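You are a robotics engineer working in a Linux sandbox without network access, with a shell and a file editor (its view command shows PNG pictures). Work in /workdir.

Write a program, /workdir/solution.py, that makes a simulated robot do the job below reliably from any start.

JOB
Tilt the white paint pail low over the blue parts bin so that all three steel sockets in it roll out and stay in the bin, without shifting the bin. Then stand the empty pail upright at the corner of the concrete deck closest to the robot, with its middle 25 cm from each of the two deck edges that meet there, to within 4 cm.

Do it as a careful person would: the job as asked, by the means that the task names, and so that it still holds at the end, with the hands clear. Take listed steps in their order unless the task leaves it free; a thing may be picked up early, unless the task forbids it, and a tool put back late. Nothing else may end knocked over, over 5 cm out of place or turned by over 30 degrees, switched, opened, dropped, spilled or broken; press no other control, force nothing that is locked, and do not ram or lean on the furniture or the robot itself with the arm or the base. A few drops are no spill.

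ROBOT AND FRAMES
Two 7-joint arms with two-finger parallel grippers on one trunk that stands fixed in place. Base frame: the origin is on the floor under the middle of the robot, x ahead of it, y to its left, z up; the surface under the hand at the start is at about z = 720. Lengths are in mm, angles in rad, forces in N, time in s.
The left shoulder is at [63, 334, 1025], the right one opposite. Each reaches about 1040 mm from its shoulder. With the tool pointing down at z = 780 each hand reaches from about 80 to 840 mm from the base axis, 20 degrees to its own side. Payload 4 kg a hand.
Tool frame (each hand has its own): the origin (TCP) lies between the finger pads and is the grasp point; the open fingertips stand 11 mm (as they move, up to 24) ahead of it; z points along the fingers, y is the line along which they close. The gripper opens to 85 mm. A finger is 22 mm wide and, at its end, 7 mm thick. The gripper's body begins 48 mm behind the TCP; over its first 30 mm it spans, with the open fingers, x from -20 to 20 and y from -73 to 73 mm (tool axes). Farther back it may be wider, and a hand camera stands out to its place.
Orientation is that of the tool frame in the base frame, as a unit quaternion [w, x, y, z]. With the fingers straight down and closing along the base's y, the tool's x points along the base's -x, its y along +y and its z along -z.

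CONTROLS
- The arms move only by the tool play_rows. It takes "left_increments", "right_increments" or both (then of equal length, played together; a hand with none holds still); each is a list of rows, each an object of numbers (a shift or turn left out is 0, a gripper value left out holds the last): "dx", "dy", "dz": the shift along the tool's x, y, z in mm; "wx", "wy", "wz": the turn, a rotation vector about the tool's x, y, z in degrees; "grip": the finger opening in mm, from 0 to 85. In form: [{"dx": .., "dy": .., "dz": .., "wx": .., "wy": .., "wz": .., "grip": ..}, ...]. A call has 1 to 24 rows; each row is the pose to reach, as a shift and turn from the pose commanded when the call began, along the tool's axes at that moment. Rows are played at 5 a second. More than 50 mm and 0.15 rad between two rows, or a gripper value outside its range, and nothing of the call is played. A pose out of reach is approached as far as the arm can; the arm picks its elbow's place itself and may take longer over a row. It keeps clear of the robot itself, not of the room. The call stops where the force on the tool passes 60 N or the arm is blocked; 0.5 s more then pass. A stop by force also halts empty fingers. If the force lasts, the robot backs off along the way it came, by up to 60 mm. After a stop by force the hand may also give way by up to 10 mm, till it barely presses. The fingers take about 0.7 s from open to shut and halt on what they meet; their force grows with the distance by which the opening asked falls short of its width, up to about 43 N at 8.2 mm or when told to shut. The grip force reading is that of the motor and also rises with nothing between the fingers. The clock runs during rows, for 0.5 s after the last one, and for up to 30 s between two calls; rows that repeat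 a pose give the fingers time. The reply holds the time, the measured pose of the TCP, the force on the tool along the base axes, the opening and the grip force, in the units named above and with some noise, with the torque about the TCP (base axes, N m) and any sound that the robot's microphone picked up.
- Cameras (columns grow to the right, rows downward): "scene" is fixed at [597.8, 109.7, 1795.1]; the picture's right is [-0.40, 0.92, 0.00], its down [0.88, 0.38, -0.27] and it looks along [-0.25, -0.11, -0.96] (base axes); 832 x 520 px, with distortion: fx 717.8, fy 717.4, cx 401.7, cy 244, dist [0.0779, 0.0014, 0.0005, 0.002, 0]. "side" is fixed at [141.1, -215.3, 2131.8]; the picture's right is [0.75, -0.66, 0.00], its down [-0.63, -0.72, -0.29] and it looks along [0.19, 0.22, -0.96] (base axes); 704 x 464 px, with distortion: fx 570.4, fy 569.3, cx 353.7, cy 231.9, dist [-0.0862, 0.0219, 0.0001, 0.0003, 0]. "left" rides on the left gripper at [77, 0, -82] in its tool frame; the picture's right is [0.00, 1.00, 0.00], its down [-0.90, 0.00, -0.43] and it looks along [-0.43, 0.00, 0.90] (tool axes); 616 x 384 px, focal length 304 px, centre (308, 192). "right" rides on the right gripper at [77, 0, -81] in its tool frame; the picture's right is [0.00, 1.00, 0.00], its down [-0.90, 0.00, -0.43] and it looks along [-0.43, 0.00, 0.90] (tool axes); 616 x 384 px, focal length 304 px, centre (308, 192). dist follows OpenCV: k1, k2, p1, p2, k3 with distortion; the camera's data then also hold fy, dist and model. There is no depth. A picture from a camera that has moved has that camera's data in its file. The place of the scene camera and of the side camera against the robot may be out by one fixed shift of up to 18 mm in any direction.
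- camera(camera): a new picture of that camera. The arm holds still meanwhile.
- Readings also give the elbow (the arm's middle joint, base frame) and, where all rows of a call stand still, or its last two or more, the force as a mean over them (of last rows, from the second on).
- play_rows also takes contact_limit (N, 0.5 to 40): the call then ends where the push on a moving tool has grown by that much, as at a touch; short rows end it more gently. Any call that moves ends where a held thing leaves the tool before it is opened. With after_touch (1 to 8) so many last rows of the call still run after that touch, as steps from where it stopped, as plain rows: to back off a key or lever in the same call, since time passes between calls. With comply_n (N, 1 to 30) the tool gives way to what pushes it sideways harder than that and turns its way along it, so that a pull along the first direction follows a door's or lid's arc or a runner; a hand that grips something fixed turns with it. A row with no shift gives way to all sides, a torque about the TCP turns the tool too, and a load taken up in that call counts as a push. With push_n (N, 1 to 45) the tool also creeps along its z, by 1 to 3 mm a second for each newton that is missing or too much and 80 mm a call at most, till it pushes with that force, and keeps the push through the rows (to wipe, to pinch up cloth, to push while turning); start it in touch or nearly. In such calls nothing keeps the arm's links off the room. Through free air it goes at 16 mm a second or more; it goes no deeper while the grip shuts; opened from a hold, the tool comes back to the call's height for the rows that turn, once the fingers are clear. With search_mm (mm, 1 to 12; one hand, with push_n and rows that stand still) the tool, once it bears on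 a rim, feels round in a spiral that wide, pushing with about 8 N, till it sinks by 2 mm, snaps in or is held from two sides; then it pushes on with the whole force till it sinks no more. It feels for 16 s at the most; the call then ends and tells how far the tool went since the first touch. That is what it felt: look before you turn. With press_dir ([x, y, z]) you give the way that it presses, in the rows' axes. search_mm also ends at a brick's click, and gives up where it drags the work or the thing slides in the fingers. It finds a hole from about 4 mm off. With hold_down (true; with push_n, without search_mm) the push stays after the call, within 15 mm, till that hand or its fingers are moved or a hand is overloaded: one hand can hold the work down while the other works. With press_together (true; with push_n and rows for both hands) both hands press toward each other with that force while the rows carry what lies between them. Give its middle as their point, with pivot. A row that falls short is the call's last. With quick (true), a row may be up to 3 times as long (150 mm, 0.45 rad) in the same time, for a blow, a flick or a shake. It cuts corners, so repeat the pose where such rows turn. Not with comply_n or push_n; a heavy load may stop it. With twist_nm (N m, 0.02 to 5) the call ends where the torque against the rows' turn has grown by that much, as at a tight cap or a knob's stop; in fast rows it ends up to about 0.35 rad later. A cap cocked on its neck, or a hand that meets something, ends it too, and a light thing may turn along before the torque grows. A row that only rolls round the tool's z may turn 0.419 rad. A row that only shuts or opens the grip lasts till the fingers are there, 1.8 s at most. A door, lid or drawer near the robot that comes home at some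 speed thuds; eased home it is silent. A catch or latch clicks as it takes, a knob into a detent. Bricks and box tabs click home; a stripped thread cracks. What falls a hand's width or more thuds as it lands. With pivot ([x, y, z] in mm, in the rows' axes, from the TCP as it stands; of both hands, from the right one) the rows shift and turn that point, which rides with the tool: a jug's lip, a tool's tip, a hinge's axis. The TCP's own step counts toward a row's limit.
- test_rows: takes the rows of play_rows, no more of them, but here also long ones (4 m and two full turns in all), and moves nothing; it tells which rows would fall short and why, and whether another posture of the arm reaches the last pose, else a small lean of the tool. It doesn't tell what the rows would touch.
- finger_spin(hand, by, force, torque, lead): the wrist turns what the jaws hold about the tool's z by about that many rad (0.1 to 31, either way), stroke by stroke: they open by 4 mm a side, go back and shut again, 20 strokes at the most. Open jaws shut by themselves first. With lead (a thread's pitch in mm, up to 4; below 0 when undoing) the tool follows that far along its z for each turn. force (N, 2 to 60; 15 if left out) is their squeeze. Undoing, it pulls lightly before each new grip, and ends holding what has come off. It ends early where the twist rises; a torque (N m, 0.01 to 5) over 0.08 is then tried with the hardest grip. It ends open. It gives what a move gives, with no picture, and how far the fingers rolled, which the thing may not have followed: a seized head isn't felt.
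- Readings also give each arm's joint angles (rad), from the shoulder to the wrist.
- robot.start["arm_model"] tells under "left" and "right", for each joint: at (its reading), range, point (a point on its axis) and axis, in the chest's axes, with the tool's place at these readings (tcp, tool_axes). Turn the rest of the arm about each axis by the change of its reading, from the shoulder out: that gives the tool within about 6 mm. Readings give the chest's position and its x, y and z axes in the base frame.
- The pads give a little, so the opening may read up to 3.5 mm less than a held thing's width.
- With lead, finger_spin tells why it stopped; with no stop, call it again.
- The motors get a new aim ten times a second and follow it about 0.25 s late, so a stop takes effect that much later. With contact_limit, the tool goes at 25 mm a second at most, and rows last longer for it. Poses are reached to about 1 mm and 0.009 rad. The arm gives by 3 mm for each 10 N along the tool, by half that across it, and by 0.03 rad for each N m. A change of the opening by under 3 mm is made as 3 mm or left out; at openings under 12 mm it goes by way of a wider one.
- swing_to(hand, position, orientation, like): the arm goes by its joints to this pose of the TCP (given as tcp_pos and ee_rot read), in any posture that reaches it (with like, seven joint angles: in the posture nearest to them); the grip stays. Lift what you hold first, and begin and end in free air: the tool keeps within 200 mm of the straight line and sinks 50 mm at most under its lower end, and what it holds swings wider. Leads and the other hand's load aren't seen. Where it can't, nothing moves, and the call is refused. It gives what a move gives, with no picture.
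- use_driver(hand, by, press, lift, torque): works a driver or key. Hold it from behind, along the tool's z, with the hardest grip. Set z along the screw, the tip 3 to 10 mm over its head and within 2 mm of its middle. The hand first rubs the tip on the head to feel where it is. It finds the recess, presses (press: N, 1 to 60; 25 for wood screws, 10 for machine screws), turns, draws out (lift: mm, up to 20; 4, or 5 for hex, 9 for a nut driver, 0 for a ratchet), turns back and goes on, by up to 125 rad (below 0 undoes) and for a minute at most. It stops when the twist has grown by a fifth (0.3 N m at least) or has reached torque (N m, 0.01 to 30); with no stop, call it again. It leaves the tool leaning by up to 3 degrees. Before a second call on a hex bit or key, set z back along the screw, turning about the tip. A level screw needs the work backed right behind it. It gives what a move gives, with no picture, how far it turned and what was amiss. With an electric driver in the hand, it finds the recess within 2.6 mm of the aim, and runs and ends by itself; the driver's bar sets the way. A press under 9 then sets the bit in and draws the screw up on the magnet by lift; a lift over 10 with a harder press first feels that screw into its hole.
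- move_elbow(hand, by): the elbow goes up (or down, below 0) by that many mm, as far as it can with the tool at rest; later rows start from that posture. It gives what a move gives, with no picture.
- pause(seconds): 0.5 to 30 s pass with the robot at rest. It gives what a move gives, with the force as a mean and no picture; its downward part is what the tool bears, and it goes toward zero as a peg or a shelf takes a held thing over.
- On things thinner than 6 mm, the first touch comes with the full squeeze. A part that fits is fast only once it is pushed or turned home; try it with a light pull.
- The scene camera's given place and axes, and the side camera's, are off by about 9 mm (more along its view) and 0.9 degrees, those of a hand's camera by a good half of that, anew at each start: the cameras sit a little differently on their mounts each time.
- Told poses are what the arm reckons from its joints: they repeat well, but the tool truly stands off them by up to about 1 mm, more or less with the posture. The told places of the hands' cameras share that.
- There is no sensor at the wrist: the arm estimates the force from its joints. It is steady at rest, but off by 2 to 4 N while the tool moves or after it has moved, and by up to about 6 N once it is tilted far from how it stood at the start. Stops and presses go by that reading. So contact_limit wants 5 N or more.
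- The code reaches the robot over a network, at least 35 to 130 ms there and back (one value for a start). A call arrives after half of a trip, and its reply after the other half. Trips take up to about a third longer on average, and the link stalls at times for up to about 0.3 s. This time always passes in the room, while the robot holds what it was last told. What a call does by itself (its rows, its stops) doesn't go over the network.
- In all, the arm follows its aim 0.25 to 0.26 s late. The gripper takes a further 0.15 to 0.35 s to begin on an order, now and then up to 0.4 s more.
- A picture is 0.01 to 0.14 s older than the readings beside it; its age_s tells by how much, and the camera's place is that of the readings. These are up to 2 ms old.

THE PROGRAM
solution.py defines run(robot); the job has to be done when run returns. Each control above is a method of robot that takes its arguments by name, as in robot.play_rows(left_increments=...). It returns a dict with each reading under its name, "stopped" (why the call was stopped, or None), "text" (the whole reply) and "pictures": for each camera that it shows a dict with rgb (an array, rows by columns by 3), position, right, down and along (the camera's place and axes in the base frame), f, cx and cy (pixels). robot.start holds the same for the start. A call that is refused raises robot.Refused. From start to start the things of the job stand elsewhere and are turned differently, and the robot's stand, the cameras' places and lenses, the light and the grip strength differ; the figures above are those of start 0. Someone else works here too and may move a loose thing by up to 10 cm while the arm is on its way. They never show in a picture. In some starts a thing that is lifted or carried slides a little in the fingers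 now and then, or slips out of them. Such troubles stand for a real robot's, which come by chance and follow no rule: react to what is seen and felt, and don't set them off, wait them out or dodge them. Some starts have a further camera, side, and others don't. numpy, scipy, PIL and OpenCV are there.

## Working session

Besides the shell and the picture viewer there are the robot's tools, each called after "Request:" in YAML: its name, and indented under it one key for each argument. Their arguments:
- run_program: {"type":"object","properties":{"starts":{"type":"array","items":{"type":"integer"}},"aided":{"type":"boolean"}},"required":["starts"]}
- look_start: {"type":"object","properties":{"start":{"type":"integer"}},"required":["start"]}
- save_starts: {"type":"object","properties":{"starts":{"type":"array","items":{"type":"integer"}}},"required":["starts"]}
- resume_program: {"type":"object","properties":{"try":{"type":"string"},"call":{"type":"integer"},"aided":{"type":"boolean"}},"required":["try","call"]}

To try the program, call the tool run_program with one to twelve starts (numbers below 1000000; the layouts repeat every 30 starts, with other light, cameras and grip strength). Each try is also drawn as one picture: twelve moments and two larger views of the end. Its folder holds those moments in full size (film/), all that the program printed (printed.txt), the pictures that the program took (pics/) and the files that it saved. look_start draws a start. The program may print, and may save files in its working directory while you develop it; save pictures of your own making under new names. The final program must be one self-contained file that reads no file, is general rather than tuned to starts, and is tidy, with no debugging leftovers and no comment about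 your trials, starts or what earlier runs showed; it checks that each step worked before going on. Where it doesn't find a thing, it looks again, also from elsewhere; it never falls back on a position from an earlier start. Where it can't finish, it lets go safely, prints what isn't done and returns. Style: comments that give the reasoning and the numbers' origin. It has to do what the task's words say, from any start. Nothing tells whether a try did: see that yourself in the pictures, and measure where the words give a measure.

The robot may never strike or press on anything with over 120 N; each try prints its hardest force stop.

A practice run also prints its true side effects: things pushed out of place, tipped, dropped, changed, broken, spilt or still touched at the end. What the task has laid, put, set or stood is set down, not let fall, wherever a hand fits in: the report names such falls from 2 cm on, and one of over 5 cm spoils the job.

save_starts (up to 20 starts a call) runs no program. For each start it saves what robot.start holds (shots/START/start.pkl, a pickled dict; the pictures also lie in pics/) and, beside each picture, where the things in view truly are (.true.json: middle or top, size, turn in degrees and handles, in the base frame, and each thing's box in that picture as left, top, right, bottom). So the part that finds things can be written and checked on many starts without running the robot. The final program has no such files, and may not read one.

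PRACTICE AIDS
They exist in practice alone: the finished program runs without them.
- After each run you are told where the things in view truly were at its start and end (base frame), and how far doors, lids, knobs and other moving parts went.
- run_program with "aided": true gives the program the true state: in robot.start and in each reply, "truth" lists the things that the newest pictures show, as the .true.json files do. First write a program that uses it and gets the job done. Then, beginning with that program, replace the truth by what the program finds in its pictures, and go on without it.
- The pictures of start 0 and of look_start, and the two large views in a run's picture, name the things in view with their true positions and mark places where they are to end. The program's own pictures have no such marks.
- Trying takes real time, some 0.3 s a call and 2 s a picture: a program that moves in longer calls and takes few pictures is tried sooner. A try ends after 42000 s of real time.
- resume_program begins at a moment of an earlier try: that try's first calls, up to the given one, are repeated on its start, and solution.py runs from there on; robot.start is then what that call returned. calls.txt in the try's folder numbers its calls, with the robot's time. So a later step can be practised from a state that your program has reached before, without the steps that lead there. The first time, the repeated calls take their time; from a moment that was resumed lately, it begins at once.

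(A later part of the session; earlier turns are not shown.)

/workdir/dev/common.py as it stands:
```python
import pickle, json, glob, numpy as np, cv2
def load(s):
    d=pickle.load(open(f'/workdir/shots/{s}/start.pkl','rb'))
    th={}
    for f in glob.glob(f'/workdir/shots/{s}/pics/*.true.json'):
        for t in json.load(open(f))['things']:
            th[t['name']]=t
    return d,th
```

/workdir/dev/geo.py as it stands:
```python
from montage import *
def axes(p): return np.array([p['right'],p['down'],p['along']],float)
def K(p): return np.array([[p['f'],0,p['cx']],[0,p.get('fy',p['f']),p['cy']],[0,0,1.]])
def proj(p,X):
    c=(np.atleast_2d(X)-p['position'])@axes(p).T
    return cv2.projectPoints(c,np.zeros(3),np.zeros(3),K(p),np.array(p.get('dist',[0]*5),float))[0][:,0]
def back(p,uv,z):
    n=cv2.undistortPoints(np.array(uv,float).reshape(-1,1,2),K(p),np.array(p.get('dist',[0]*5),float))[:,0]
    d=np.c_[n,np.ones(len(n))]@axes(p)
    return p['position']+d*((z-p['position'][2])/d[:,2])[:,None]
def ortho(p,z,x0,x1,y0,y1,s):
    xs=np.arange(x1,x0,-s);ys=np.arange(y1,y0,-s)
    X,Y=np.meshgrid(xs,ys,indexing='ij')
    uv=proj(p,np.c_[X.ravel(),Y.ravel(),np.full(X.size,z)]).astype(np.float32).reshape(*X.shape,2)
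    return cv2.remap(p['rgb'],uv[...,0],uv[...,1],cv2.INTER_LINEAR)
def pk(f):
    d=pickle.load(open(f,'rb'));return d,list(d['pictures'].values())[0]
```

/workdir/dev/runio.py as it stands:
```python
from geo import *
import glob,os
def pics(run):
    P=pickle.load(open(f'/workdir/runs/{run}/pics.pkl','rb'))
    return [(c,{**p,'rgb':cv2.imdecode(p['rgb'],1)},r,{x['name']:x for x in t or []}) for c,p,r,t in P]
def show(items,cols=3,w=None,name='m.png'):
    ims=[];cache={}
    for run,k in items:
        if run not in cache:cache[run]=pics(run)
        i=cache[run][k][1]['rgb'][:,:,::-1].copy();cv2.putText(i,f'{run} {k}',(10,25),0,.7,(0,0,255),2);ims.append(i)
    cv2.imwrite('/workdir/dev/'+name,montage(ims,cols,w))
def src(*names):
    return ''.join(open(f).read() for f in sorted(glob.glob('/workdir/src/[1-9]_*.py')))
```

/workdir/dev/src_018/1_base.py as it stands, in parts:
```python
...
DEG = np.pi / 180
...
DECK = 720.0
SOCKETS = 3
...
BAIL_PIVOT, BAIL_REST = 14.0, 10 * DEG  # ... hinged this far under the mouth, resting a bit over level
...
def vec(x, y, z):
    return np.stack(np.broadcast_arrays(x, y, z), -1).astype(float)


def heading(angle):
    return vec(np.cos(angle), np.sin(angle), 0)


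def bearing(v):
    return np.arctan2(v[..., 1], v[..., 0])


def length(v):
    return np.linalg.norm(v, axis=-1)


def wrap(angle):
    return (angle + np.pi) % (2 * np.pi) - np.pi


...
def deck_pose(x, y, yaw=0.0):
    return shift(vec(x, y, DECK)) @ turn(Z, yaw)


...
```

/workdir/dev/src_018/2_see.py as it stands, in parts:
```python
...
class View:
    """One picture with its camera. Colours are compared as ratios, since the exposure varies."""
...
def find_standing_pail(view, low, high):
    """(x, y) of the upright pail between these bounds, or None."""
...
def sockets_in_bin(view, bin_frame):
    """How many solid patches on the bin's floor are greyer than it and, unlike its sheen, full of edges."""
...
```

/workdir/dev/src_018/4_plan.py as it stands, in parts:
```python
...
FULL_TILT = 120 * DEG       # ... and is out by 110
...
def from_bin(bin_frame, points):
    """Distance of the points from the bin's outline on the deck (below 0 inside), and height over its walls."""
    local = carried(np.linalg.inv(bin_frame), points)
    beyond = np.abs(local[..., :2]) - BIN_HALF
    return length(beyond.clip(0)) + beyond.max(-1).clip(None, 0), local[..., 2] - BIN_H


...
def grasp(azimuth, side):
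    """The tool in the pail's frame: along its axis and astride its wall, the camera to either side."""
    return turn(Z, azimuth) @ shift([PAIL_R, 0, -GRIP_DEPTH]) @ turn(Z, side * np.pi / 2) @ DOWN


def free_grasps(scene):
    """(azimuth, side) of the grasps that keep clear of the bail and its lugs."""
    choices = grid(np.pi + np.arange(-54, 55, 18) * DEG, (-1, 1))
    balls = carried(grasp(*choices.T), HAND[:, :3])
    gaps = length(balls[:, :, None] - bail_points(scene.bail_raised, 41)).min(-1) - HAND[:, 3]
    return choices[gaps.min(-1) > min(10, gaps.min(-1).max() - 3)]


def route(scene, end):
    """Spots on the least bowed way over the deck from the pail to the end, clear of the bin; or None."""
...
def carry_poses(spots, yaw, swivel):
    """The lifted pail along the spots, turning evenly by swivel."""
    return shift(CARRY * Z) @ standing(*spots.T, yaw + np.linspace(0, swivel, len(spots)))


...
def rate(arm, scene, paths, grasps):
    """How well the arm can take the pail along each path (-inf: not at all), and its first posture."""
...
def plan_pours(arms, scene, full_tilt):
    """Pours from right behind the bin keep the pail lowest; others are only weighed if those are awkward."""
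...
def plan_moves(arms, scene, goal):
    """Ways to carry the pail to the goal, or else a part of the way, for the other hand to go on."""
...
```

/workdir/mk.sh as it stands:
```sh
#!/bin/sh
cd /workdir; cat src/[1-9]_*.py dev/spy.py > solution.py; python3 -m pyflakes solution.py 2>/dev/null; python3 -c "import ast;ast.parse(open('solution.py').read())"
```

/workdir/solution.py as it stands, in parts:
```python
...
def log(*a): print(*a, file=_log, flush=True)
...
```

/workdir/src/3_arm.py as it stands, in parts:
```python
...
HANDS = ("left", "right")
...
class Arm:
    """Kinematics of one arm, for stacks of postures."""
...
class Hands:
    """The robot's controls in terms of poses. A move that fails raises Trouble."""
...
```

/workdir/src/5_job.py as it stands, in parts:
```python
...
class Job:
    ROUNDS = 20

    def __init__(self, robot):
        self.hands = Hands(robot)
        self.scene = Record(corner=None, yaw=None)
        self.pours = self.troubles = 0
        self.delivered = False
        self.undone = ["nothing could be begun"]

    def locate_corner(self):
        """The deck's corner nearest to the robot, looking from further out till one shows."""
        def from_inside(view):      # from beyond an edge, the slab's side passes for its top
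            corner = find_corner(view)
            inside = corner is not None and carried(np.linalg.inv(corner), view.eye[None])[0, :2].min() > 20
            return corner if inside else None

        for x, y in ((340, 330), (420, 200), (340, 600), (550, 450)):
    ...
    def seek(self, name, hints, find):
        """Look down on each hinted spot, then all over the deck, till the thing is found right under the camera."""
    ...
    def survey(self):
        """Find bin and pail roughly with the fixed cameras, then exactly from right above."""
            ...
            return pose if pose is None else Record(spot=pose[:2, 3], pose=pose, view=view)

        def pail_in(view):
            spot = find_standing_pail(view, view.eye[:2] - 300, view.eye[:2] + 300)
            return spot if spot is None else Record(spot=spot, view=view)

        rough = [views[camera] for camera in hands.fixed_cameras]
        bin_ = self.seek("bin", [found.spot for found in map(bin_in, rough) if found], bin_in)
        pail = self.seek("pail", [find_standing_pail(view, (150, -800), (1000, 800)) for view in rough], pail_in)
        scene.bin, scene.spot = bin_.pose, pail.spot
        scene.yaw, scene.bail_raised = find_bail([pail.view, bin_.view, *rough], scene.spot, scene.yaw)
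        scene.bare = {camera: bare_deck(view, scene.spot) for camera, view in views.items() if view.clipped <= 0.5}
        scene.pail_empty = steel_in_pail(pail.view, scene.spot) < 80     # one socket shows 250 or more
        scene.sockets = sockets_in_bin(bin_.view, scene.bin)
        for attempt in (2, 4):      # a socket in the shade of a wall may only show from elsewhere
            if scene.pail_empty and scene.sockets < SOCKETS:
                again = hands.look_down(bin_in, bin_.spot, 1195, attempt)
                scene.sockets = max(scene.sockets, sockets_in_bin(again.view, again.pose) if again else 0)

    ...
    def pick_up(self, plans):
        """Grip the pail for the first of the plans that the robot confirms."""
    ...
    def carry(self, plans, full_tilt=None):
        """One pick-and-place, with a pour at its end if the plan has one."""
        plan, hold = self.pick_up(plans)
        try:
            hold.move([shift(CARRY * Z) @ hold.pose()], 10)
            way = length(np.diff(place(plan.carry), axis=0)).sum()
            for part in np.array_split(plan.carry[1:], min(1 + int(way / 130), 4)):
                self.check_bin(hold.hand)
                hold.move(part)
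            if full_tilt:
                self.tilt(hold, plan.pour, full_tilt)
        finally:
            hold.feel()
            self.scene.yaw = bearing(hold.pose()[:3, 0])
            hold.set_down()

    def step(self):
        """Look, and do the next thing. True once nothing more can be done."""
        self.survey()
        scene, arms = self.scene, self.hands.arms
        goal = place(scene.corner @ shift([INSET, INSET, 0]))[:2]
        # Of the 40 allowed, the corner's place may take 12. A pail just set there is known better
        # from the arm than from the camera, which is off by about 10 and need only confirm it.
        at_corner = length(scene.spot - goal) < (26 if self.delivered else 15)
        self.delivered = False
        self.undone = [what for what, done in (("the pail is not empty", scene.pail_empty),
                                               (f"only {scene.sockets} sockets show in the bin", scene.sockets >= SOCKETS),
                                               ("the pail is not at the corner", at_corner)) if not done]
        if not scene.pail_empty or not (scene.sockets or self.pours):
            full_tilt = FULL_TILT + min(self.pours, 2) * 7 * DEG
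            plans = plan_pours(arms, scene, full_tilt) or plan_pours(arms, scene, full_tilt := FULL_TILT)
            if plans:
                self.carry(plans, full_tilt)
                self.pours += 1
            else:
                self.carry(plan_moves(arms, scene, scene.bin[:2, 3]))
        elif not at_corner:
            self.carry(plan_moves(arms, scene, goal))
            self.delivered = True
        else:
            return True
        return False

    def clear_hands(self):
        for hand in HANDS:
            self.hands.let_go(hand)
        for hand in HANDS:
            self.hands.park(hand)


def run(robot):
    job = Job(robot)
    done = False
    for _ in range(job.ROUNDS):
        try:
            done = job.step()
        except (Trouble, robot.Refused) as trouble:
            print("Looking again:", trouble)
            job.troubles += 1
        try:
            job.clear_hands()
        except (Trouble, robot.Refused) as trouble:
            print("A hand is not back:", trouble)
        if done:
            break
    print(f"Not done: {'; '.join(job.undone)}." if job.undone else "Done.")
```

```bash
cd /workdir; python3 - <<'E'
p='src/5_job.py';s=open(p).read()
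def rep(a,b):
    global s
    assert s.count(a)==1,a
    s=s.replace(a,b)
rep('''    ROUNDS = 20

    def __init__(self, robot):
        self.hands = Hands(robot)
        self.scene = Record(corner=None, yaw=None)
        self.pours = self.troubles = 0
        self.delivered = False
        self.undone = ["nothing could be begun"]
''','''    ROUNDS = 20     # three if all goes well, and one more for each slide
    SEARCHES = 4    # each takes its pictures another way round

    def __init__(self, robot):
        self.hands = Hands(robot)
        self.scene = Record(corner=None, yaw=None, sockets=0, pail_empty=False)
        self.pours = self.troubles = self.vain_searches = 0
        self.delivered = self.at_corner = False
''')
rep('''        pail = self.seek("pail", [find_standing_pail(view, (150, -800), (1000, 800)) for view in rough], pail_in)
        scene.bin, scene.spot = bin_.pose, pail.spot
''','''        scene.bin, scene.sockets = bin_.pose, sockets_in_bin(bin_.view, bin_.pose)
        hints = [find_standing_pail(view, (150, -800), (1000, 800)) for view in rough]
        pail = self.seek("upright pail", hints, pail_in)
        scene.spot = pail.spot
''')
rep('''        scene.sockets = sockets_in_bin(bin_.view, scene.bin)
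''','')
rep('''        self.survey()
        scene, arms''','''        self.vain_searches += 1
        self.survey()
        self.vain_searches = 0
        scene, arms''')
rep('''        at_corner = length(scene.spot - goal) < (26 if self.delivered else 15)
        self.delivered = False
        self.undone = [what for what, done in (("the pail is not empty", scene.pail_empty),
                                               (f"only {scene.sockets} sockets show in the bin", scene.sockets >= SOCKETS),
                                               ("the pail is not at the corner", at_corner)) if not done]
''','''        self.at_corner = length(scene.spot - goal) < (26 if self.delivered else 15)
        self.delivered = False
''')
rep("        elif not at_corner:","        elif not self.at_corner:")
rep('''    def clear_hands(self):''','''    def undone(self):
        """What the last look did not show as done."""
        checks = ((self.scene.sockets >= SOCKETS, f"only {self.scene.sockets} sockets show in the bin"),
                  (self.scene.pail_empty, "the pail has not been seen empty"),
                  (self.at_corner, "the pail does not stand at the corner"))
        return [what for done, what in checks if not done]

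    def clear_hands(self):''')
rep('''    done = False
    for _ in range(job.ROUNDS):
        try:
            done = job.step()
        except (Trouble, robot.Refused) as trouble:
            print("Looking again:", trouble)
            job.troubles += 1
''','''    for _ in range(job.ROUNDS):
        try:
            finished = job.step()
        except (Trouble, robot.Refused) as trouble:
            print("Trouble:", trouble)
            job.troubles += 1
            finished = job.vain_searches == job.SEARCHES
''')
rep('''        if done:
            break
    print(f"Not done: {'; '.join(job.undone)}." if job.undone else "Done.")''','''        if finished:
            break
    undone = job.undone()
    print(f"Not done: {'; '.join(undone)}." if undone else "Done.")''')
rep('''        plan, hold = self.pick_up(plans)
''','''        plan, hold = self.pick_up(plans)
        self.at_corner = False
''')
open(p,'w').write(s)
E
./mk.sh
```

```text
(no output)
```

Request:
run_program:
  starts: [3,70,71,72,73,74,75,76,77,78,79,80]

```text
start 3: the program ran to its end; ended at 254 s after 166 calls; force stops 0; side effects: none; picture: runs/020_start3/film.png
truly, at the start (base frame, mm): paint pail middle [480.0, -80.0, 815.0], turned -90.0 degrees; parts bin middle [456.0, 364.0, 782.0], turned -43.0 degrees; 14 mm socket middle [480.0, -110.0, 740.0], turned -90.0 degrees; 17 mm socket middle [455.0, -80.0, 740.0], turned -90.0 degrees; 19 mm socket middle [505.0, -80.0, 740.0], turned -90.0 degrees; deck end top [460.0, -230.0, 720.0], turned -90.0 degrees; pail handle middle [524.0, -30.0, 907.0], turned to -0.0 degrees (shut 0.0, open 160.0)
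truly, at the end (base frame, mm): paint pail middle [505.0, -244.0, 815.0], turned -44.0 degrees; parts bin middle [455.0, 365.0, 782.0], turned -43.0 degrees; 14 mm socket middle [538.0, 426.0, 734.0], turned -135.0 degrees; 17 mm socket middle [437.0, 402.0, 740.0], turned 44.0 degrees; 19 mm socket middle [467.0, 299.0, 737.0], turned 133.0 degrees; deck end top [460.0, -230.0, 720.0], turned -90.0 degrees
truly, parts that move: pail handle turns from 0 (shut) to 160 (open) degrees: -0 at the start, -0 to -0 on the way, -0 at the end; degreaser bottle trigger turns from 0 (shut) to 20 (open) degrees: -0 at the start, -0 to -0 on the way, -0 at the end
Trouble: the pail slid in the fingers
Trouble: the pail slid in the fingers
Trouble: the pail slid in the fingers
Done.

start 70: the program ran to its end; ended at 472 s after 284 calls; force stops 0; side effects: none; picture: runs/020_start70/film.png
truly, at the start (base frame, mm): paint pail middle [430.0, -80.0, 815.0], turned -90.0 degrees; parts bin middle [658.0, 171.0, 782.0], turned 149.0 degrees; 14 mm socket middle [430.0, -110.0, 740.0], turned -90.0 degrees; 17 mm socket middle [405.0, -80.0, 740.0], turned -90.0 degrees; 19 mm socket middle [455.0, -80.0, 740.0], turned -90.0 degrees; deck end top [410.0, -230.0, 720.0], turned -90.0 degrees; pail handle middle [474.0, -30.0, 907.0], turned to -0.0 degrees (shut 0.0, open 160.0)
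truly, at the end (base frame, mm): paint pail middle [701.0, 384.0, 815.0], turned 51.0 degrees; parts bin middle [658.0, 171.0, 782.0], turned 149.0 degrees; 14 mm socket middle [638.0, 236.0, 734.0], turned -92.0 degrees; 17 mm socket middle [605.0, 87.0, 737.0], turned -117.0 degrees; 19 mm socket middle [624.0, 205.0, 737.0], turned 113.0 degrees; deck end top [410.0, -230.0, 720.0], turned -90.0 degrees
truly, parts that move: pail handle turns from 0 (shut) to 160 (open) degrees: -0 at the start, -0 to -0 on the way, -0 at the end; degreaser bottle trigger turns from 0 (shut) to 20 (open) degrees: -0 at the start, -0 to -0 on the way, -0 at the end
Trouble: the pail slid in the fingers
Trouble: the pail is not in the fingers
Trouble: the pail has been moved
Trouble: no way to take the pail is within reach
Trouble: no way to take the pail is within reach
Trouble: no way to take the pail is within reach
Trouble: no way to take the pail is within reach
Trouble: no way to take the pail is within reach
Trouble: no way to take the pail is within reach
Trouble: no way to take the pail is within reach
Trouble: no way to take the pail is within reach
Trouble: no way to take the pail is within reach
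Trouble: no way to take the pail is within reach
Trouble: no way to take the pail is within reach
Trouble: no way to take the pail is within reach
Trouble: no way to take the pail is within reach
Trouble: no way to take the pail is within reach
Trouble: no way to take the pail is within reach
Trouble: no way to take the pail is within reach
Trouble: no way to take the pail is within reach
Not done: the pail does not stand at the corner.

start 71: the program ran to its end; ended at 330 s after 253 calls; force stops 0; side effects: none; picture: runs/020_start71/film.png
truly, at the start (base frame, mm): paint pail middle [430.0, -30.0, 815.0], turned -90.0 degrees; parts bin middle [404.0, 450.0, 782.0], turned 127.0 degrees; 14 mm socket middle [430.0, -60.0, 740.0], turned -90.0 degrees; 17 mm socket middle [405.0, -30.0, 740.0], turned -90.0 degrees; 19 mm socket middle [455.0, -30.0, 740.0], turned -90.0 degrees; deck end top [410.0, -180.0, 720.0], turned -90.0 degrees; pail handle middle [474.0, 20.0, 907.0], turned to -0.0 degrees (shut 0.0, open 160.0)
truly, at the end (base frame, mm): paint pail middle [464.0, -198.0, 815.0], turned -70.0 degrees; parts bin middle [404.0, 450.0, 782.0], turned 127.0 degrees; 14 mm socket middle [309.0, 424.0, 735.0], turned -54.0 degrees; 17 mm socket middle [395.0, 505.0, 736.0], turned 65.0 degrees; 19 mm socket middle [355.0, 451.0, 738.0], turned 50.0 degrees; deck end top [410.0, -180.0, 720.0], turned -90.0 degrees
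truly, parts that move: pail handle turns from 0 (shut) to 160 (open) degrees: -0 at the start, -0 to 0.1 on the way, -0 at the end; degreaser bottle trigger turns from 0 (shut) to 20 (open) degrees: -0 at the start, -0 to -0 on the way, -0 at the end
Done.

start 72: the program ran to its end; ended at 288 s after 181 calls; force stops 0; side effects: none; picture: runs/020_start72/film.png
truly, at the start (base frame, mm): paint pail middle [430.0, -80.0, 815.0], turned -90.0 degrees; parts bin middle [416.0, 437.0, 782.0], turned 178.0 degrees; 14 mm socket middle [430.0, -110.0, 740.0], turned -90.0 degrees; 17 mm socket middle [405.0, -80.0, 740.0], turned -90.0 degrees; 19 mm socket middle [455.0, -80.0, 740.0], turned -90.0 degrees; deck end top [410.0, -230.0, 720.0], turned -90.0 degrees; pail handle middle [474.0, -30.0, 907.0], turned to -0.0 degrees (shut 0.0, open 160.0)
truly, at the end (base frame, mm): paint pail middle [459.0, -237.0, 815.0], turned -95.0 degrees; parts bin middle [415.0, 438.0, 782.0], turned 178.0 degrees; 14 mm socket middle [406.0, 382.0, 735.0], turned -14.0 degrees; 17 mm socket middle [367.0, 444.0, 736.0], turned 36.0 degrees; 19 mm socket middle [367.0, 533.0, 737.0], turned 173.0 degrees; deck end top [410.0, -230.0, 720.0], turned -90.0 degrees
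truly, parts that move: pail handle turns from 0 (shut) to 160 (open) degrees: -0 at the start, -0 to -0 on the way, -0 at the end; degreaser bottle trigger turns from 0 (shut) to 20 (open) degrees: -0 at the start, -0 to -0 on the way, -0 at the end
Trouble: the pail slid in the fingers
Done.

start 73: the program ran to its end; ended at 218 s after 154 calls; force stops 0; side effects: none; picture: runs/020_start73/film.png
truly, at the start (base frame, mm): paint pail middle [430.0, -130.0, 815.0], turned -90.0 degrees; parts bin middle [495.0, 369.0, 782.0], turned -38.0 degrees; 14 mm socket middle [430.0, -160.0, 740.0], turned -90.0 degrees; 17 mm socket middle [405.0, -130.0, 740.0], turned -90.0 degrees; 19 mm socket middle [455.0, -130.0, 740.0], turned -90.0 degrees; deck end top [410.0, -280.0, 720.0], turned -90.0 degrees; pail handle middle [474.0, -80.0, 907.0], turned to -0.0 degrees (shut 0.0, open 160.0)
truly, at the end (base frame, mm): paint pail middle [448.0, -307.0, 815.0], turned -137.0 degrees; parts bin middle [495.0, 369.0, 782.0], turned -38.0 degrees; 14 mm socket middle [426.0, 304.0, 734.0], turned -105.0 degrees; 17 mm socket middle [464.0, 365.0, 740.0], turned 53.0 degrees; 19 mm socket middle [484.0, 439.0, 738.0], turned -29.0 degrees; deck end top [410.0, -280.0, 720.0], turned -90.0 degrees
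truly, parts that move: pail handle turns from 0 (shut) to 160 (open) degrees: -0 at the start, -0 to -0 on the way, -0 at the end; degreaser bottle trigger turns from 0 (shut) to 20 (open) degrees: -0 at the start, -0 to -0 on the way, -0 at the end
Done.

start 74: the program ran to its end; ended at 212 s after 137 calls; force stops 0; side effects: none; picture: runs/020_start74/film.png
truly, at the start (base frame, mm): paint pail middle [480.0, -80.0, 815.0], turned -90.0 degrees; parts bin middle [379.0, 326.0, 782.0], turned 75.0 degrees; 14 mm socket middle [480.0, -110.0, 740.0], turned -90.0 degrees; 17 mm socket middle [455.0, -80.0, 740.0], turned -90.0 degrees; 19 mm socket middle [505.0, -80.0, 740.0], turned -90.0 degrees; deck end top [460.0, -230.0, 720.0], turned -90.0 degrees; pail handle middle [524.0, -30.0, 907.0], turned to -0.0 degrees (shut 0.0, open 160.0)
truly, at the end (base frame, mm): paint pail middle [508.0, -239.0, 815.0], turned -89.0 degrees; parts bin middle [380.0, 329.0, 782.0], turned 75.0 degrees; 14 mm socket middle [399.0, 265.0, 735.0], turned 79.0 degrees; 17 mm socket middle [307.0, 339.0, 737.0], turned -113.0 degrees; 19 mm socket middle [345.0, 390.0, 738.0], turned -13.0 degrees; deck end top [460.0, -230.0, 720.0], turned -90.0 degrees
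truly, parts that move: pail handle turns from 0 (shut) to 160 (open) degrees: -0 at the start, -0 to -0 on the way, -0 at the end; degreaser bottle trigger turns from 0 (shut) to 20 (open) degrees: -0 at the start, -0 to -0 on the way, -0 at the end
Done.

start 75: the program ran to its end; ended at 289 s after 196 calls; force stops 0; side effects: none; picture: runs/020_start75/film.png
truly, at the start (base frame, mm): paint pail middle [430.0, -80.0, 815.0], turned -90.0 degrees; parts bin middle [399.0, 383.0, 782.0], turned 129.0 degrees; 14 mm socket middle [430.0, -110.0, 740.0], turned -90.0 degrees; 17 mm socket middle [405.0, -80.0, 740.0], turned -90.0 degrees; 19 mm socket middle [455.0, -80.0, 740.0], turned -90.0 degrees; deck end top [410.0, -230.0, 720.0], turned -90.0 degrees; pail handle middle [474.0, -30.0, 907.0], turned to -0.0 degrees (shut 0.0, open 160.0)
truly, at the end (base frame, mm): paint pail middle [458.0, -255.0, 815.0], turned -79.0 degrees; parts bin middle [399.0, 383.0, 782.0], turned 129.0 degrees; 14 mm socket middle [420.0, 455.0, 735.0], turned -147.0 degrees; 17 mm socket middle [391.0, 360.0, 737.0], turned -104.0 degrees; 19 mm socket middle [448.0, 412.0, 738.0], turned 13.0 degrees; deck end top [410.0, -230.0, 720.0], turned -90.0 degrees
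truly, parts that move: pail handle turns from 0 (shut) to 160 (open) degrees: -0 at the start, -0 to -0 on the way, -0 at the end; degreaser bottle trigger turns from 0 (shut) to 20 (open) degrees: -0 at the start, -0 to -0 on the way, -0 at the end
Trouble: the pail slid in the fingers
Done.

start 76: the program ran to its end; ended at 290 s after 193 calls; force stops 0; side effects: none; picture: runs/020_start76/film.png
truly, at the start (base frame, mm): paint pail middle [480.0, -80.0, 815.0], turned -90.0 degrees; parts bin middle [560.0, 335.0, 782.0], turned -172.0 degrees; 14 mm socket middle [480.0, -110.0, 740.0], turned -90.0 degrees; 17 mm socket middle [455.0, -80.0, 740.0], turned -90.0 degrees; 19 mm socket middle [505.0, -80.0, 740.0], turned -90.0 degrees; deck end top [460.0, -230.0, 720.0], turned -90.0 degrees; pail handle middle [524.0, -30.0, 907.0], turned to -0.0 degrees (shut 0.0, open 160.0)
truly, at the end (base frame, mm): paint pail middle [504.0, -244.0, 815.0], turned -79.0 degrees; parts bin middle [562.0, 336.0, 782.0], turned -172.0 degrees; 14 mm socket middle [536.0, 367.0, 735.0], turned 148.0 degrees; 17 mm socket middle [581.0, 428.0, 737.0], turned 120.0 degrees; 19 mm socket middle [606.0, 364.0, 737.0], turned 76.0 degrees; deck end top [460.0, -230.0, 720.0], turned -90.0 degrees
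truly, parts that move: pail handle turns from 0 (shut) to 160 (open) degrees: -0 at the start, -0 to -0 on the way, -0 at the end; degreaser bottle trigger turns from 0 (shut) to 20 (open) degrees: -0 at the start, -0 to -0 on the way, -0 at the end
Trouble: the pail slid in the fingers
Trouble: the pail slid in the fingers
Done.

start 77: the program ran to its end; ended at 333 s after 188 calls; force stops 0; side effects: none; picture: runs/020_start77/film.png
truly, at the start (base frame, mm): paint pail middle [480.0, -130.0, 815.0], turned -90.0 degrees; parts bin middle [566.0, 122.0, 782.0], turned -137.0 degrees; 14 mm socket middle [480.0, -160.0, 740.0], turned -90.0 degrees; 17 mm socket middle [455.0, -130.0, 740.0], turned -90.0 degrees; 19 mm socket middle [505.0, -130.0, 740.0], turned -90.0 degrees; deck end top [460.0, -280.0, 720.0], turned -90.0 degrees; pail handle middle [524.0, -80.0, 907.0], turned to -0.0 degrees (shut 0.0, open 160.0)
truly, at the end (base frame, mm): paint pail middle [510.0, -298.0, 815.0], turned -97.0 degrees; parts bin middle [567.0, 123.0, 782.0], turned -137.0 degrees; 14 mm socket middle [577.0, 198.0, 740.0], turned 91.0 degrees; 17 mm socket middle [547.0, 195.0, 740.0], turned 65.0 degrees; 19 mm socket middle [636.0, 127.0, 738.0], turned 45.0 degrees; deck end top [460.0, -280.0, 720.0], turned -90.0 degrees
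truly, parts that move: pail handle turns from 0 (shut) to 160 (open) degrees: -0 at the start, -0 to -0 on the way, -0 at the end; degreaser bottle trigger turns from 0 (shut) to 20 (open) degrees: -0 at the start, -0 to -0 on the way, -0 at the end
Trouble: the pail slid in the fingers
Trouble: the pail slid in the fingers
Trouble: the pail slid in the fingers
Done.

start 78: the program ran to its end; ended at 317 s after 228 calls; force stops 0; side effects: none; picture: runs/020_start78/film.png
truly, at the start (base frame, mm): paint pail middle [480.0, -30.0, 815.0], turned -90.0 degrees; parts bin middle [375.0, 336.0, 782.0], turned 8.0 degrees; 14 mm socket middle [480.0, -60.0, 740.0], turned -90.0 degrees; 17 mm socket middle [455.0, -30.0, 740.0], turned -90.0 degrees; 19 mm socket middle [505.0, -30.0, 740.0], turned -90.0 degrees; deck end top [460.0, -180.0, 720.0], turned -90.0 degrees; pail handle middle [524.0, 20.0, 907.0], turned to -0.0 degrees (shut 0.0, open 160.0)
truly, at the end (base frame, mm): paint pail middle [506.0, -197.0, 815.0], turned -116.0 degrees; parts bin middle [375.0, 336.0, 782.0], turned 8.0 degrees; 14 mm socket middle [417.0, 404.0, 734.0], turned 51.0 degrees; 17 mm socket middle [390.0, 427.0, 736.0], turned -159.0 degrees; 19 mm socket middle [418.0, 369.0, 738.0], turned -38.0 degrees; deck end top [460.0, -180.0, 720.0], turned -90.0 degrees
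truly, parts that move: pail handle turns from 0 (shut) to 160 (open) degrees: -0 at the start, -0 to 0.1 on the way, -0 at the end; degreaser bottle trigger turns from 0 (shut) to 20 (open) degrees: -0 at the start, -0 to -0 on the way, -0 at the end
Done.

start 79: the program ran to its end; ended at 298 s after 156 calls; force stops 0; side effects: none; picture: runs/020_start79/film.png
truly, at the start (base frame, mm): paint pail middle [430.0, -130.0, 815.0], turned -90.0 degrees; parts bin middle [427.0, 91.0, 782.0], turned 92.0 degrees; 14 mm socket middle [430.0, -160.0, 740.0], turned -90.0 degrees; 17 mm socket middle [405.0, -130.0, 740.0], turned -90.0 degrees; 19 mm socket middle [455.0, -130.0, 740.0], turned -90.0 degrees; deck end top [410.0, -280.0, 720.0], turned -90.0 degrees; pail handle middle [474.0, -80.0, 907.0], turned to -0.0 degrees (shut 0.0, open 160.0)
truly, at the end (base frame, mm): paint pail middle [454.0, -293.0, 815.0], turned 4.0 degrees; parts bin middle [427.0, 94.0, 782.0], turned 92.0 degrees; 14 mm socket middle [477.0, 94.0, 735.0], turned 93.0 degrees; 17 mm socket middle [435.0, 64.0, 737.0], turned 69.0 degrees; 19 mm socket middle [425.0, 117.0, 738.0], turned 19.0 degrees; deck end top [410.0, -280.0, 720.0], turned -90.0 degrees
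truly, parts that move: pail handle turns from 0 (shut) to 160 (open) degrees: -0 at the start, -0 to -0 on the way, -0 at the end; degreaser bottle trigger turns from 0 (shut) to 20 (open) degrees: -0 at the start, -0 to -0 on the way, -0 at the end
Trouble: the pail slid in the fingers
Trouble: the pail slid in the fingers
Trouble: the pail slid in the fingers
Done.

start 80: the program ran to its end; ended at 280 s after 176 calls; force stops 0; side effects: none; picture: runs/020_start80/film.png
truly, at the start (base frame, mm): paint pail middle [430.0, -30.0, 815.0], turned -90.0 degrees; parts bin middle [391.0, 311.0, 782.0], turned -86.0 degrees; 14 mm socket middle [430.0, -60.0, 740.0], turned -90.0 degrees; 17 mm socket middle [405.0, -30.0, 740.0], turned -90.0 degrees; 19 mm socket middle [455.0, -30.0, 740.0], turned -90.0 degrees; deck end top [410.0, -180.0, 720.0], turned -90.0 degrees; pail handle middle [474.0, 20.0, 907.0], turned to -0.0 degrees (shut 0.0, open 160.0)
truly, at the end (base frame, mm): paint pail middle [458.0, -198.0, 815.0], turned -89.0 degrees; parts bin middle [391.0, 311.0, 782.0], turned -86.0 degrees; 14 mm socket middle [406.0, 368.0, 734.0], turned 98.0 degrees; 17 mm socket middle [437.0, 354.0, 736.0], turned -119.0 degrees; 19 mm socket middle [333.0, 340.0, 740.0], turned -86.0 degrees; deck end top [410.0, -180.0, 720.0], turned -90.0 degrees
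truly, parts that move: pail handle turns from 0 (shut) to 160 (open) degrees: -0 at the start, -0 to 0.1 on the way, -0 at the end; degreaser bottle trigger turns from 0 (shut) to 20 (open) degrees: -0 at the start, -0 to -0 on the way, -0 at the end
Done.
```

```bash
cd /workdir; cat > dev/brief.sh <<'E'
#!/bin/sh
grep -E "^(watch|first|plan|survey|>>|REF|TEST)|heard|STOP" /workdir/runs/$1/log.txt | awk '{ if ($1=="watch") {gsub(/[\[\]]/," "); printf "%s/%s(%s) ", $4,$5,$7} else if ($0 ~ /as was asked/) printf "touch "; else if ($0 ~ /heard/ && $0 !~ /STOP/) {sub(/.*heard: /,""); printf "<%s> ", $0} else print "\n" $0 }' | grep -v '^$' | cut -c1-420 | uniq | head -${2:-40}
E
chmod +x dev/brief.sh; dev/brief.sh 020_start70 22; echo; dev/brief.sh 020_start71; echo; dev/brief.sh 020_start78
```

```text
survey [432. -79.] [48. 10.] empty False 0 bin [662. 176.] -122 corner [ 205. -498.] -0.2
first [-3.4 -3.8  6.8  0.   0. ] 0.95
plan left 1.58 False
2.2/-0.2(0.94) 0.5/0.2(0.93) 7./0.4(0.94) 17./0.2(0.95) 23.8/0.2(0.95) 24.8/0.(0.95) touch 
>> Trouble: the pail slid in the fingers
survey [604. 410.] [140.  10.] empty False 0 bin [660. 178.] -121 corner [ 205. -498.] -0.2
first [-6.4 -5.5 10.5  0.   0.2] 0.94
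plan left 1.84 False
-0.2/-0.2(0.89) -0.5/-0.2(0.88) 1.2/-0.2(0.94) 0./0.(0.94) <thud, thud, thud > 0.8/0.2(0.95) 1./0.(0.95) -7.2/0.(0.78) 
  play l 166.4 [679. 426. 893.] w 0.0 33.4 Fz -0.1 STOP stopped in row 19 (left hand): the held thing left the tool; the commanded pose is now the measured one
>> Trouble: the pail is not in the fingers
survey [661. 429.] [192.  10.] empty True 3 bin [658. 179.] -122 corner [ 205. -498.] -0.2
>> Trouble: the pail has been moved
survey [707. 385.] [196.  10.] empty True 3 bin [663. 172.] -121 corner [ 205. -498.] -0.2
>> Trouble: no way to take the pail is within reach
survey [702. 390.] [188.  10.] empty True 3 bin [661. 177.] -122 corner [ 205. -498.] -0.2
>> Trouble: no way to take the pail is within reach
survey [700. 390.] [196.  10.] empty True 3 bin [660. 178.] -121 corner [ 205. -498.] -0.2
>> Trouble: no way to take the pail is within reach
survey [706. 387.] [196.  10.] empty True 3 bin [658. 178.] -122 corner [ 205. -498.] -0.2
>> Trouble: no way to take the pail is within reach
survey [707. 385.] [184.  10.] empty True 3 bin [663. 170.] -121 corner [ 205. -498.] -0.2

survey [421. -34.] [44. 10.] empty False 0 bin [403. 439.] -144 corner [ 211. -446.] -0.5
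first [ 5.4 11.4 -2.5  0.  -0.9] 0.96
plan left 1.93 True
-0.8/0.4(0.95) 0.8/0.2(0.95) 1.2/0.2(0.95) 0.5/0.(0.95) 0./0.(0.94) -0.5/0.(0.94) <thud > -5.2/0.(0.86) -12.5/0.8(0.84) <thud > -13.8/0.2(0.9) -13.2/0.2(0.9) -10.2/-0.2(0.93) -13./0.2(0.94) -12.8/0.4(0.94) touch 
survey [512. 288.] [72. 10.] empty False 2 bin [404. 440.] -144 corner [ 211. -446.] -0.5
first [ 2.2 11.  -2.   0.  -0.9] 0.94
plan left 2.0 True
-1.2/0.4(0.94) 0.5/0.4(0.94) 1.2/0.(0.94) 0./0.(0.94) -12./1.5(0.85) -10.8/-0.7(0.66) -12.5/3.2(0.63) <thud > -12.5/2.8(0.63) -9.8/2.4(0.83) -9./2.6(0.83) -9.5/2.6(0.83) touch 
survey [512. 287.] [68. 10.] empty True 4 bin [403. 439.] -144 corner [ 211. -446.] -0.5
first [-1.6  9.   1.8  0.  -0.6] 0.96
plan left 4.46 None
1.5/1.1(0.96) 3./0.6(0.96) 1.2/1.1(0.96) 1.5/1.1(0.95) 0.8/1.3(0.96) 0.8/1.1(0.95) touch 
survey [ 539. -150.] [72. 10.] empty True 3 bin [403. 440.] -144 corner [ 211. -446.] -0.5
first [ 7.6  0.9  4.   0.  -0.2] 0.95
plan right 4.55 None
-0.2/0.(0.96) -0.5/0.(0.96) -0.5/0.2(0.95) touch 
survey [ 473. -193.] [64. 10.] empty True 3 bin [403. 440.] -144 corner [ 211. -446.] -0.5
>> Done.

survey [488. -25.] [40. 10.] empty False 0 bin [381. 341.] 98 corner [ 252. -444.] -1.0
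first [11.5 -3.8 -0.8  0.   0.2] 0.95
plan left 1.95 True
0./-0.6(0.95) -1./-0.4(0.95) -0.8/-0.4(0.95) -0.8/-0.6(0.91) 0.2/-1.1(0.93) 0.8/-0.8(0.91) -0.8/-0.8(0.82) <thud, thud > 1.2/-1.5(0.93) -0.2/-1.1(0.91) 1.2/-1.5(0.91) 1.5/-1.5(0.92) 0.5/-1.5(0.92) touch 
survey [426. 126.] [48. 10.] empty False 2 bin [381. 342.] 98 corner [ 252. -444.] -1.0
first [-2.  -5.4  4.   0.   0.8] 0.9
plan left 1.54 True
0./-0.2(0.85) -0.7/-0.4(0.86) 0./-0.6(0.86) -0.2/-0.9(0.91) 0.5/-0.2(0.83) <thud > -0.8/-0.2(0.92) -0.2/-0.4(0.92) -0.5/-0.2(0.91) -0.8/-0.6(0.87) -0.2/-0.6(0.86) 0.5/-0.4(0.86) touch 
survey [414. 127.] [28. 10.] empty True 4 bin [381. 341.] 98 corner [ 252. -444.] -1.0
first [10.5 -7.5  1.   0.   1. ] 0.79
plan right 4.55 None
2.2/-1.3(0.89) 3.8/-1.5(0.9) 3.2/-1.3(0.92) 1.2/-0.8(0.9) 2.5/-1.3(0.88) touch 
survey [ 572. -246.] [36. 10.] empty True 4 bin [382. 341.] 98 corner [ 252. -444.] -1.0
first [ 10.5  -3.2 -10.9   0.   -0.2] 0.87
plan right 4.55 None
-0.8/0.2(0.8) -1./0.(0.8) -0.8/0.(0.78) touch 
survey [ 510. -190.] [24. 10.] empty True 4 bin [381. 341.] 98 corner [ 252. -444.] -1.0
>> Done.
```

```bash
cd /workdir; awk '/^plan left 4.46/{f=1} f' runs/020_start71/log.txt | grep -v "pic.*\(scene\|side\|right\) " | cut -c1-100 | sed -n '12,36p'; cd dev; cat > t_mv.py <<'E'
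from runio import *
import sys
exec(src())
run=sys.argv[1];P=pics(run)
for k,(c,p,r,t) in enumerate(P):
    if c=='scene' and k>=int(sys.argv[2]):
        s=find_standing_pail(View(p),(150,-800),(1000,800));print(k,r['time'],None if s is None else np.round(s),end=' | ')
E
python3 t_mv.py 020_start71 80; echo; python3 t_mv.py 020_start78 80
```

```text
 pic111 left 242.3
watch [ 0.   0.   1.5  1.1 -0.9] 0.95
  play l 244.8 [ 390. -217.  903.] w 5.2 29.0 Fz -2.8 
 pic115 left 244.8
watch [-0.   0.   0.8  1.3 -0.9] 0.96
  play l 246.0 [ 390. -217.  889.] w 5.2 29.0 Fz -1.4 
 pic116 left 246.0
watch [ 0.   0.   0.8  1.1 -0.9] 0.95
  play l 248.2 [ 390. -217.  878.] w 5.2 29.5 Fz 0.3 STOP stopped in row 7 (left hand): the force on
  play l 250.2 [ 391. -218.  878.] w 50.4 0.1 Fz -0.9 
  play l 251.8 [ 390. -218.  963.] w 50.4 0.1 Fz -1.5 
  play l 253.6 [ 390. -218.  963.] w 85.2 0.1 Fz -0.8 
  play l 255.0 [ 359. -166. 1085.] w 85.2 0.0 Fz -1.9 
  swin l 261.2 [ 269.  680. 1179.] w 85.2 0.2 Fz -1.0 
 pic119 left 261.2
  swin l 265.1 [ 375.  458. 1092.] w 85.2 0.2 Fz -0.1 
 pic121 left 265.1
  swin l 267.6 [ 362.  440. 1092.] w 85.2 0.1 Fz -0.5 
 pic122 left 267.6
  swin l 273.2 [ 270.  680. 1180.] w 85.2 0.2 Fz -1.6 
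  swin r 277.8 [ 498. -143. 1092.] w 85.2 0.0 Fz 0.9 
survey [ 539. -150.] [72. 10.] empty True 3 bin [403. 440.] -144 corner [ 211. -446.] -0.5
  play r 280.4 [ 499. -144. 1092.] w 50.4 0.1 Fz 1.1 
  swin r 282.5 [ 516. -222. 1085.] w 50.4 0.0 Fz 1.1 
  play r 283.9 [ 515. -222.  961.] w 50.4 0.0 Fz 1.9 
82 181.6 None | 89 207.8 [526. 320.] | 100 234.9 [516. 314.] | 104 237.4 [509. 183.] | 108 239.9 [497.  59.] | 112 242.3 [488. -59.] | 117 261.2 [ 541. -128.] | 127 291.8 [ 547. -141.] | 132 308.9 [ 475. -171.] | 
81 196.2 [407. 119.] | 90 227.3 [414. 102.] | 94 229.7 [452. -10.] | 98 232.0 [ 488. -136.] | 103 248.8 [ 570. -258.] | 112 280.3 [ 578. -275.] | 117 296.9 [ 509. -201.] | 
```

```bash
cd /workdir/dev; cat > t_pm.py <<'E'
from runio import *
from common import load
exec(src())
d,t=load(10);arms={h:Arm(d,h) for h in HANDS}
sc=Record(spot=np.array([703.,387]),yaw=192*DEG,bail_raised=BAIL_REST,bin=deck_pose(660,177,-122*DEG),corner=deck_pose(205,-498))
goal=np.array([455.,-248])
print('room',from_bin(sc.bin,vec(*sc.spot,DECK)[None])[0], np.round(free_grasps(sc)[:,0]/DEG))
for share in (1,.8,.6,.4,.2):
  for aside in (0,-150,150):
    way=goal-sc.spot;end=sc.spot+share*way+aside*heading(bearing(way)+np.pi/2)[:2]
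    r=route(sc,end);print(share,aside,np.round(end),None if r is None else np.round(r[::2]).tolist())
for a,s in free_grasps(sc):
    g=grasp(a,s)[None];path=carry_poses(np.array([sc.spot]*2),sc.yaw,0)[None]
    print(round(a/DEG),s,np.round(rate(arms['left'],sc,path,g)[0],2),end=' | ')
E
python3 t_pm.py
```

```text
room [83.37662855] [126. 126. 144. 144. 162. 162. 180. 180. 198. 198. 216. 216. 234. 234.]
1 0 [ 455. -248.] None
1 -150 [ 315. -193.] None
1 150 [ 595. -303.] None
0.8 0 [ 505. -121.] None
0.8 -150 [365. -66.] None
0.8 150 [ 644. -176.] None
0.6 0 [554.   6.] None
0.6 -150 [414.  61.] None
0.6 150 [694. -49.] None
0.4 0 [604. 133.] None
0.4 -150 [464. 188.] None
0.4 150 [744.  78.] None
0.2 0 [653. 260.] None
0.2 -150 [514. 315.] [[703.0, 387.0], [635.0, 422.0], [580.0, 426.0], [541.0, 386.0], [514.0, 315.0]]
0.2 150 [793. 205.] None
126 -1.0 [-inf] | 126 1.0 [-inf] | 144 -1.0 [-inf] | 144 1.0 [-inf] | 162 -1.0 [-inf] | 162 1.0 [-inf] | 180 -1.0 [-inf] | 180 1.0 [-inf] | 198 -1.0 [-inf] | 198 1.0 [-inf] | 216 -1.0 [-inf] | 216 1.0 [-inf] | 234 -1.0 [-inf] | 234 1.0 [-inf] | 
```

```bash
cd /workdir/dev; cat > t_chain.py <<'E'
# Monte Carlo: pail displaced from its stage (moved or dropped); can the planner finish the job?
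from common import *
from runio import src
import time,sys,os
exec(src())
part=int(sys.argv[1]);N=int(sys.argv[2]);full=len(sys.argv)>3
tot=bad=0;steps=[]
for s in range(part,30,2):
  rng=np.random.default_rng(s)
  d,t=load(s);arms={h:Arm(d,h) for h in HANDS}
  P=np.array(t['paint pail']['centre'][:2]);B=t['parts bin'];goal=P+(20,-170)
  sc=Record(spot=P*1.0,yaw=48.8*DEG,bail_raised=BAIL_REST,bin=deck_pose(*B['centre'][:2],(B['yaw']+90)*DEG),corner=deck_pose(*(P-(230,420))))
  f=f'/tmp/stage{s}.pkl'
  if not os.path.exists(f):
    p=plan_pours(arms,sc,FULL_TILT)[0];pickle.dump((p.pour.stage,p.pour.direction-p.pour.lip_azimuth),open(f,'wb'))
  stage,yaw=pickle.load(open(f,'rb'));o=''
  for k in range(N):
    while 1:
        sc.spot=stage+heading(rng.uniform(0,7))[:2]*rng.uniform(50,130);sc.yaw=yaw+rng.normal()*.4
        if from_bin(sc.bin,vec(*sc.spot,DECK)[None])[0][0]>83 and sc.spot[0]>P[0]-150:break
    s0=np.round([*sc.spot,wrap(sc.yaw)/DEG]);ok=False
    for n in range(5):
        if full and plan_pours(arms,sc,FULL_TILT):ok=True;break
        mv=plan_moves(arms,sc,sc.bin[:2,3] if full else goal)
        if not mv:break
        e=mv[0].carry[-1];sc.spot=e[:2,3];sc.yaw=bearing(e[:3,0])
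        if not full and length(sc.spot-goal)<1:ok=True;break
    tot+=1;bad+=not ok;steps.append(n)
    if not ok:o+=f' {s0}@{n}'
  if o:print(s,B['centre'][:2],np.round(stage),o,flush=True)
print(bad,'of',tot,np.bincount(steps))
E
export OMP_NUM_THREADS=1; time (python3 t_chain.py 0 20 > a.txt & python3 t_chain.py 1 20 > b.txt; wait); cat a.txt b.txt
```

```text
16 [560.0, 335.0] [591. 115.]  [689.  83. 125.]@0
1 of 300 [300]
13 [495.0, 369.0] [607. 220.]  [722. 194. 167.]@0 [709. 259. 160.]@0 [730. 247. 150.]@0 [722. 267. 153.]@0
4 of 300 [291   9]
real	2m14.546s
user	4m17.050s
sys	0m0.190s
```

```bash
cd /workdir/dev; export OMP_NUM_THREADS=1; time (python3 t_chain.py 0 10 f > a.txt & python3 t_chain.py 1 10 f > b.txt; wait); cat a.txt b.txt
```

```text
0 of 150 [150]
13 [495.0, 369.0] [607. 220.]  [722. 194. 167.]@0 [709. 259. 160.]@0
2 of 150 [150]
real	3m4.305s
user	5m59.442s
sys	0m0.461s
```

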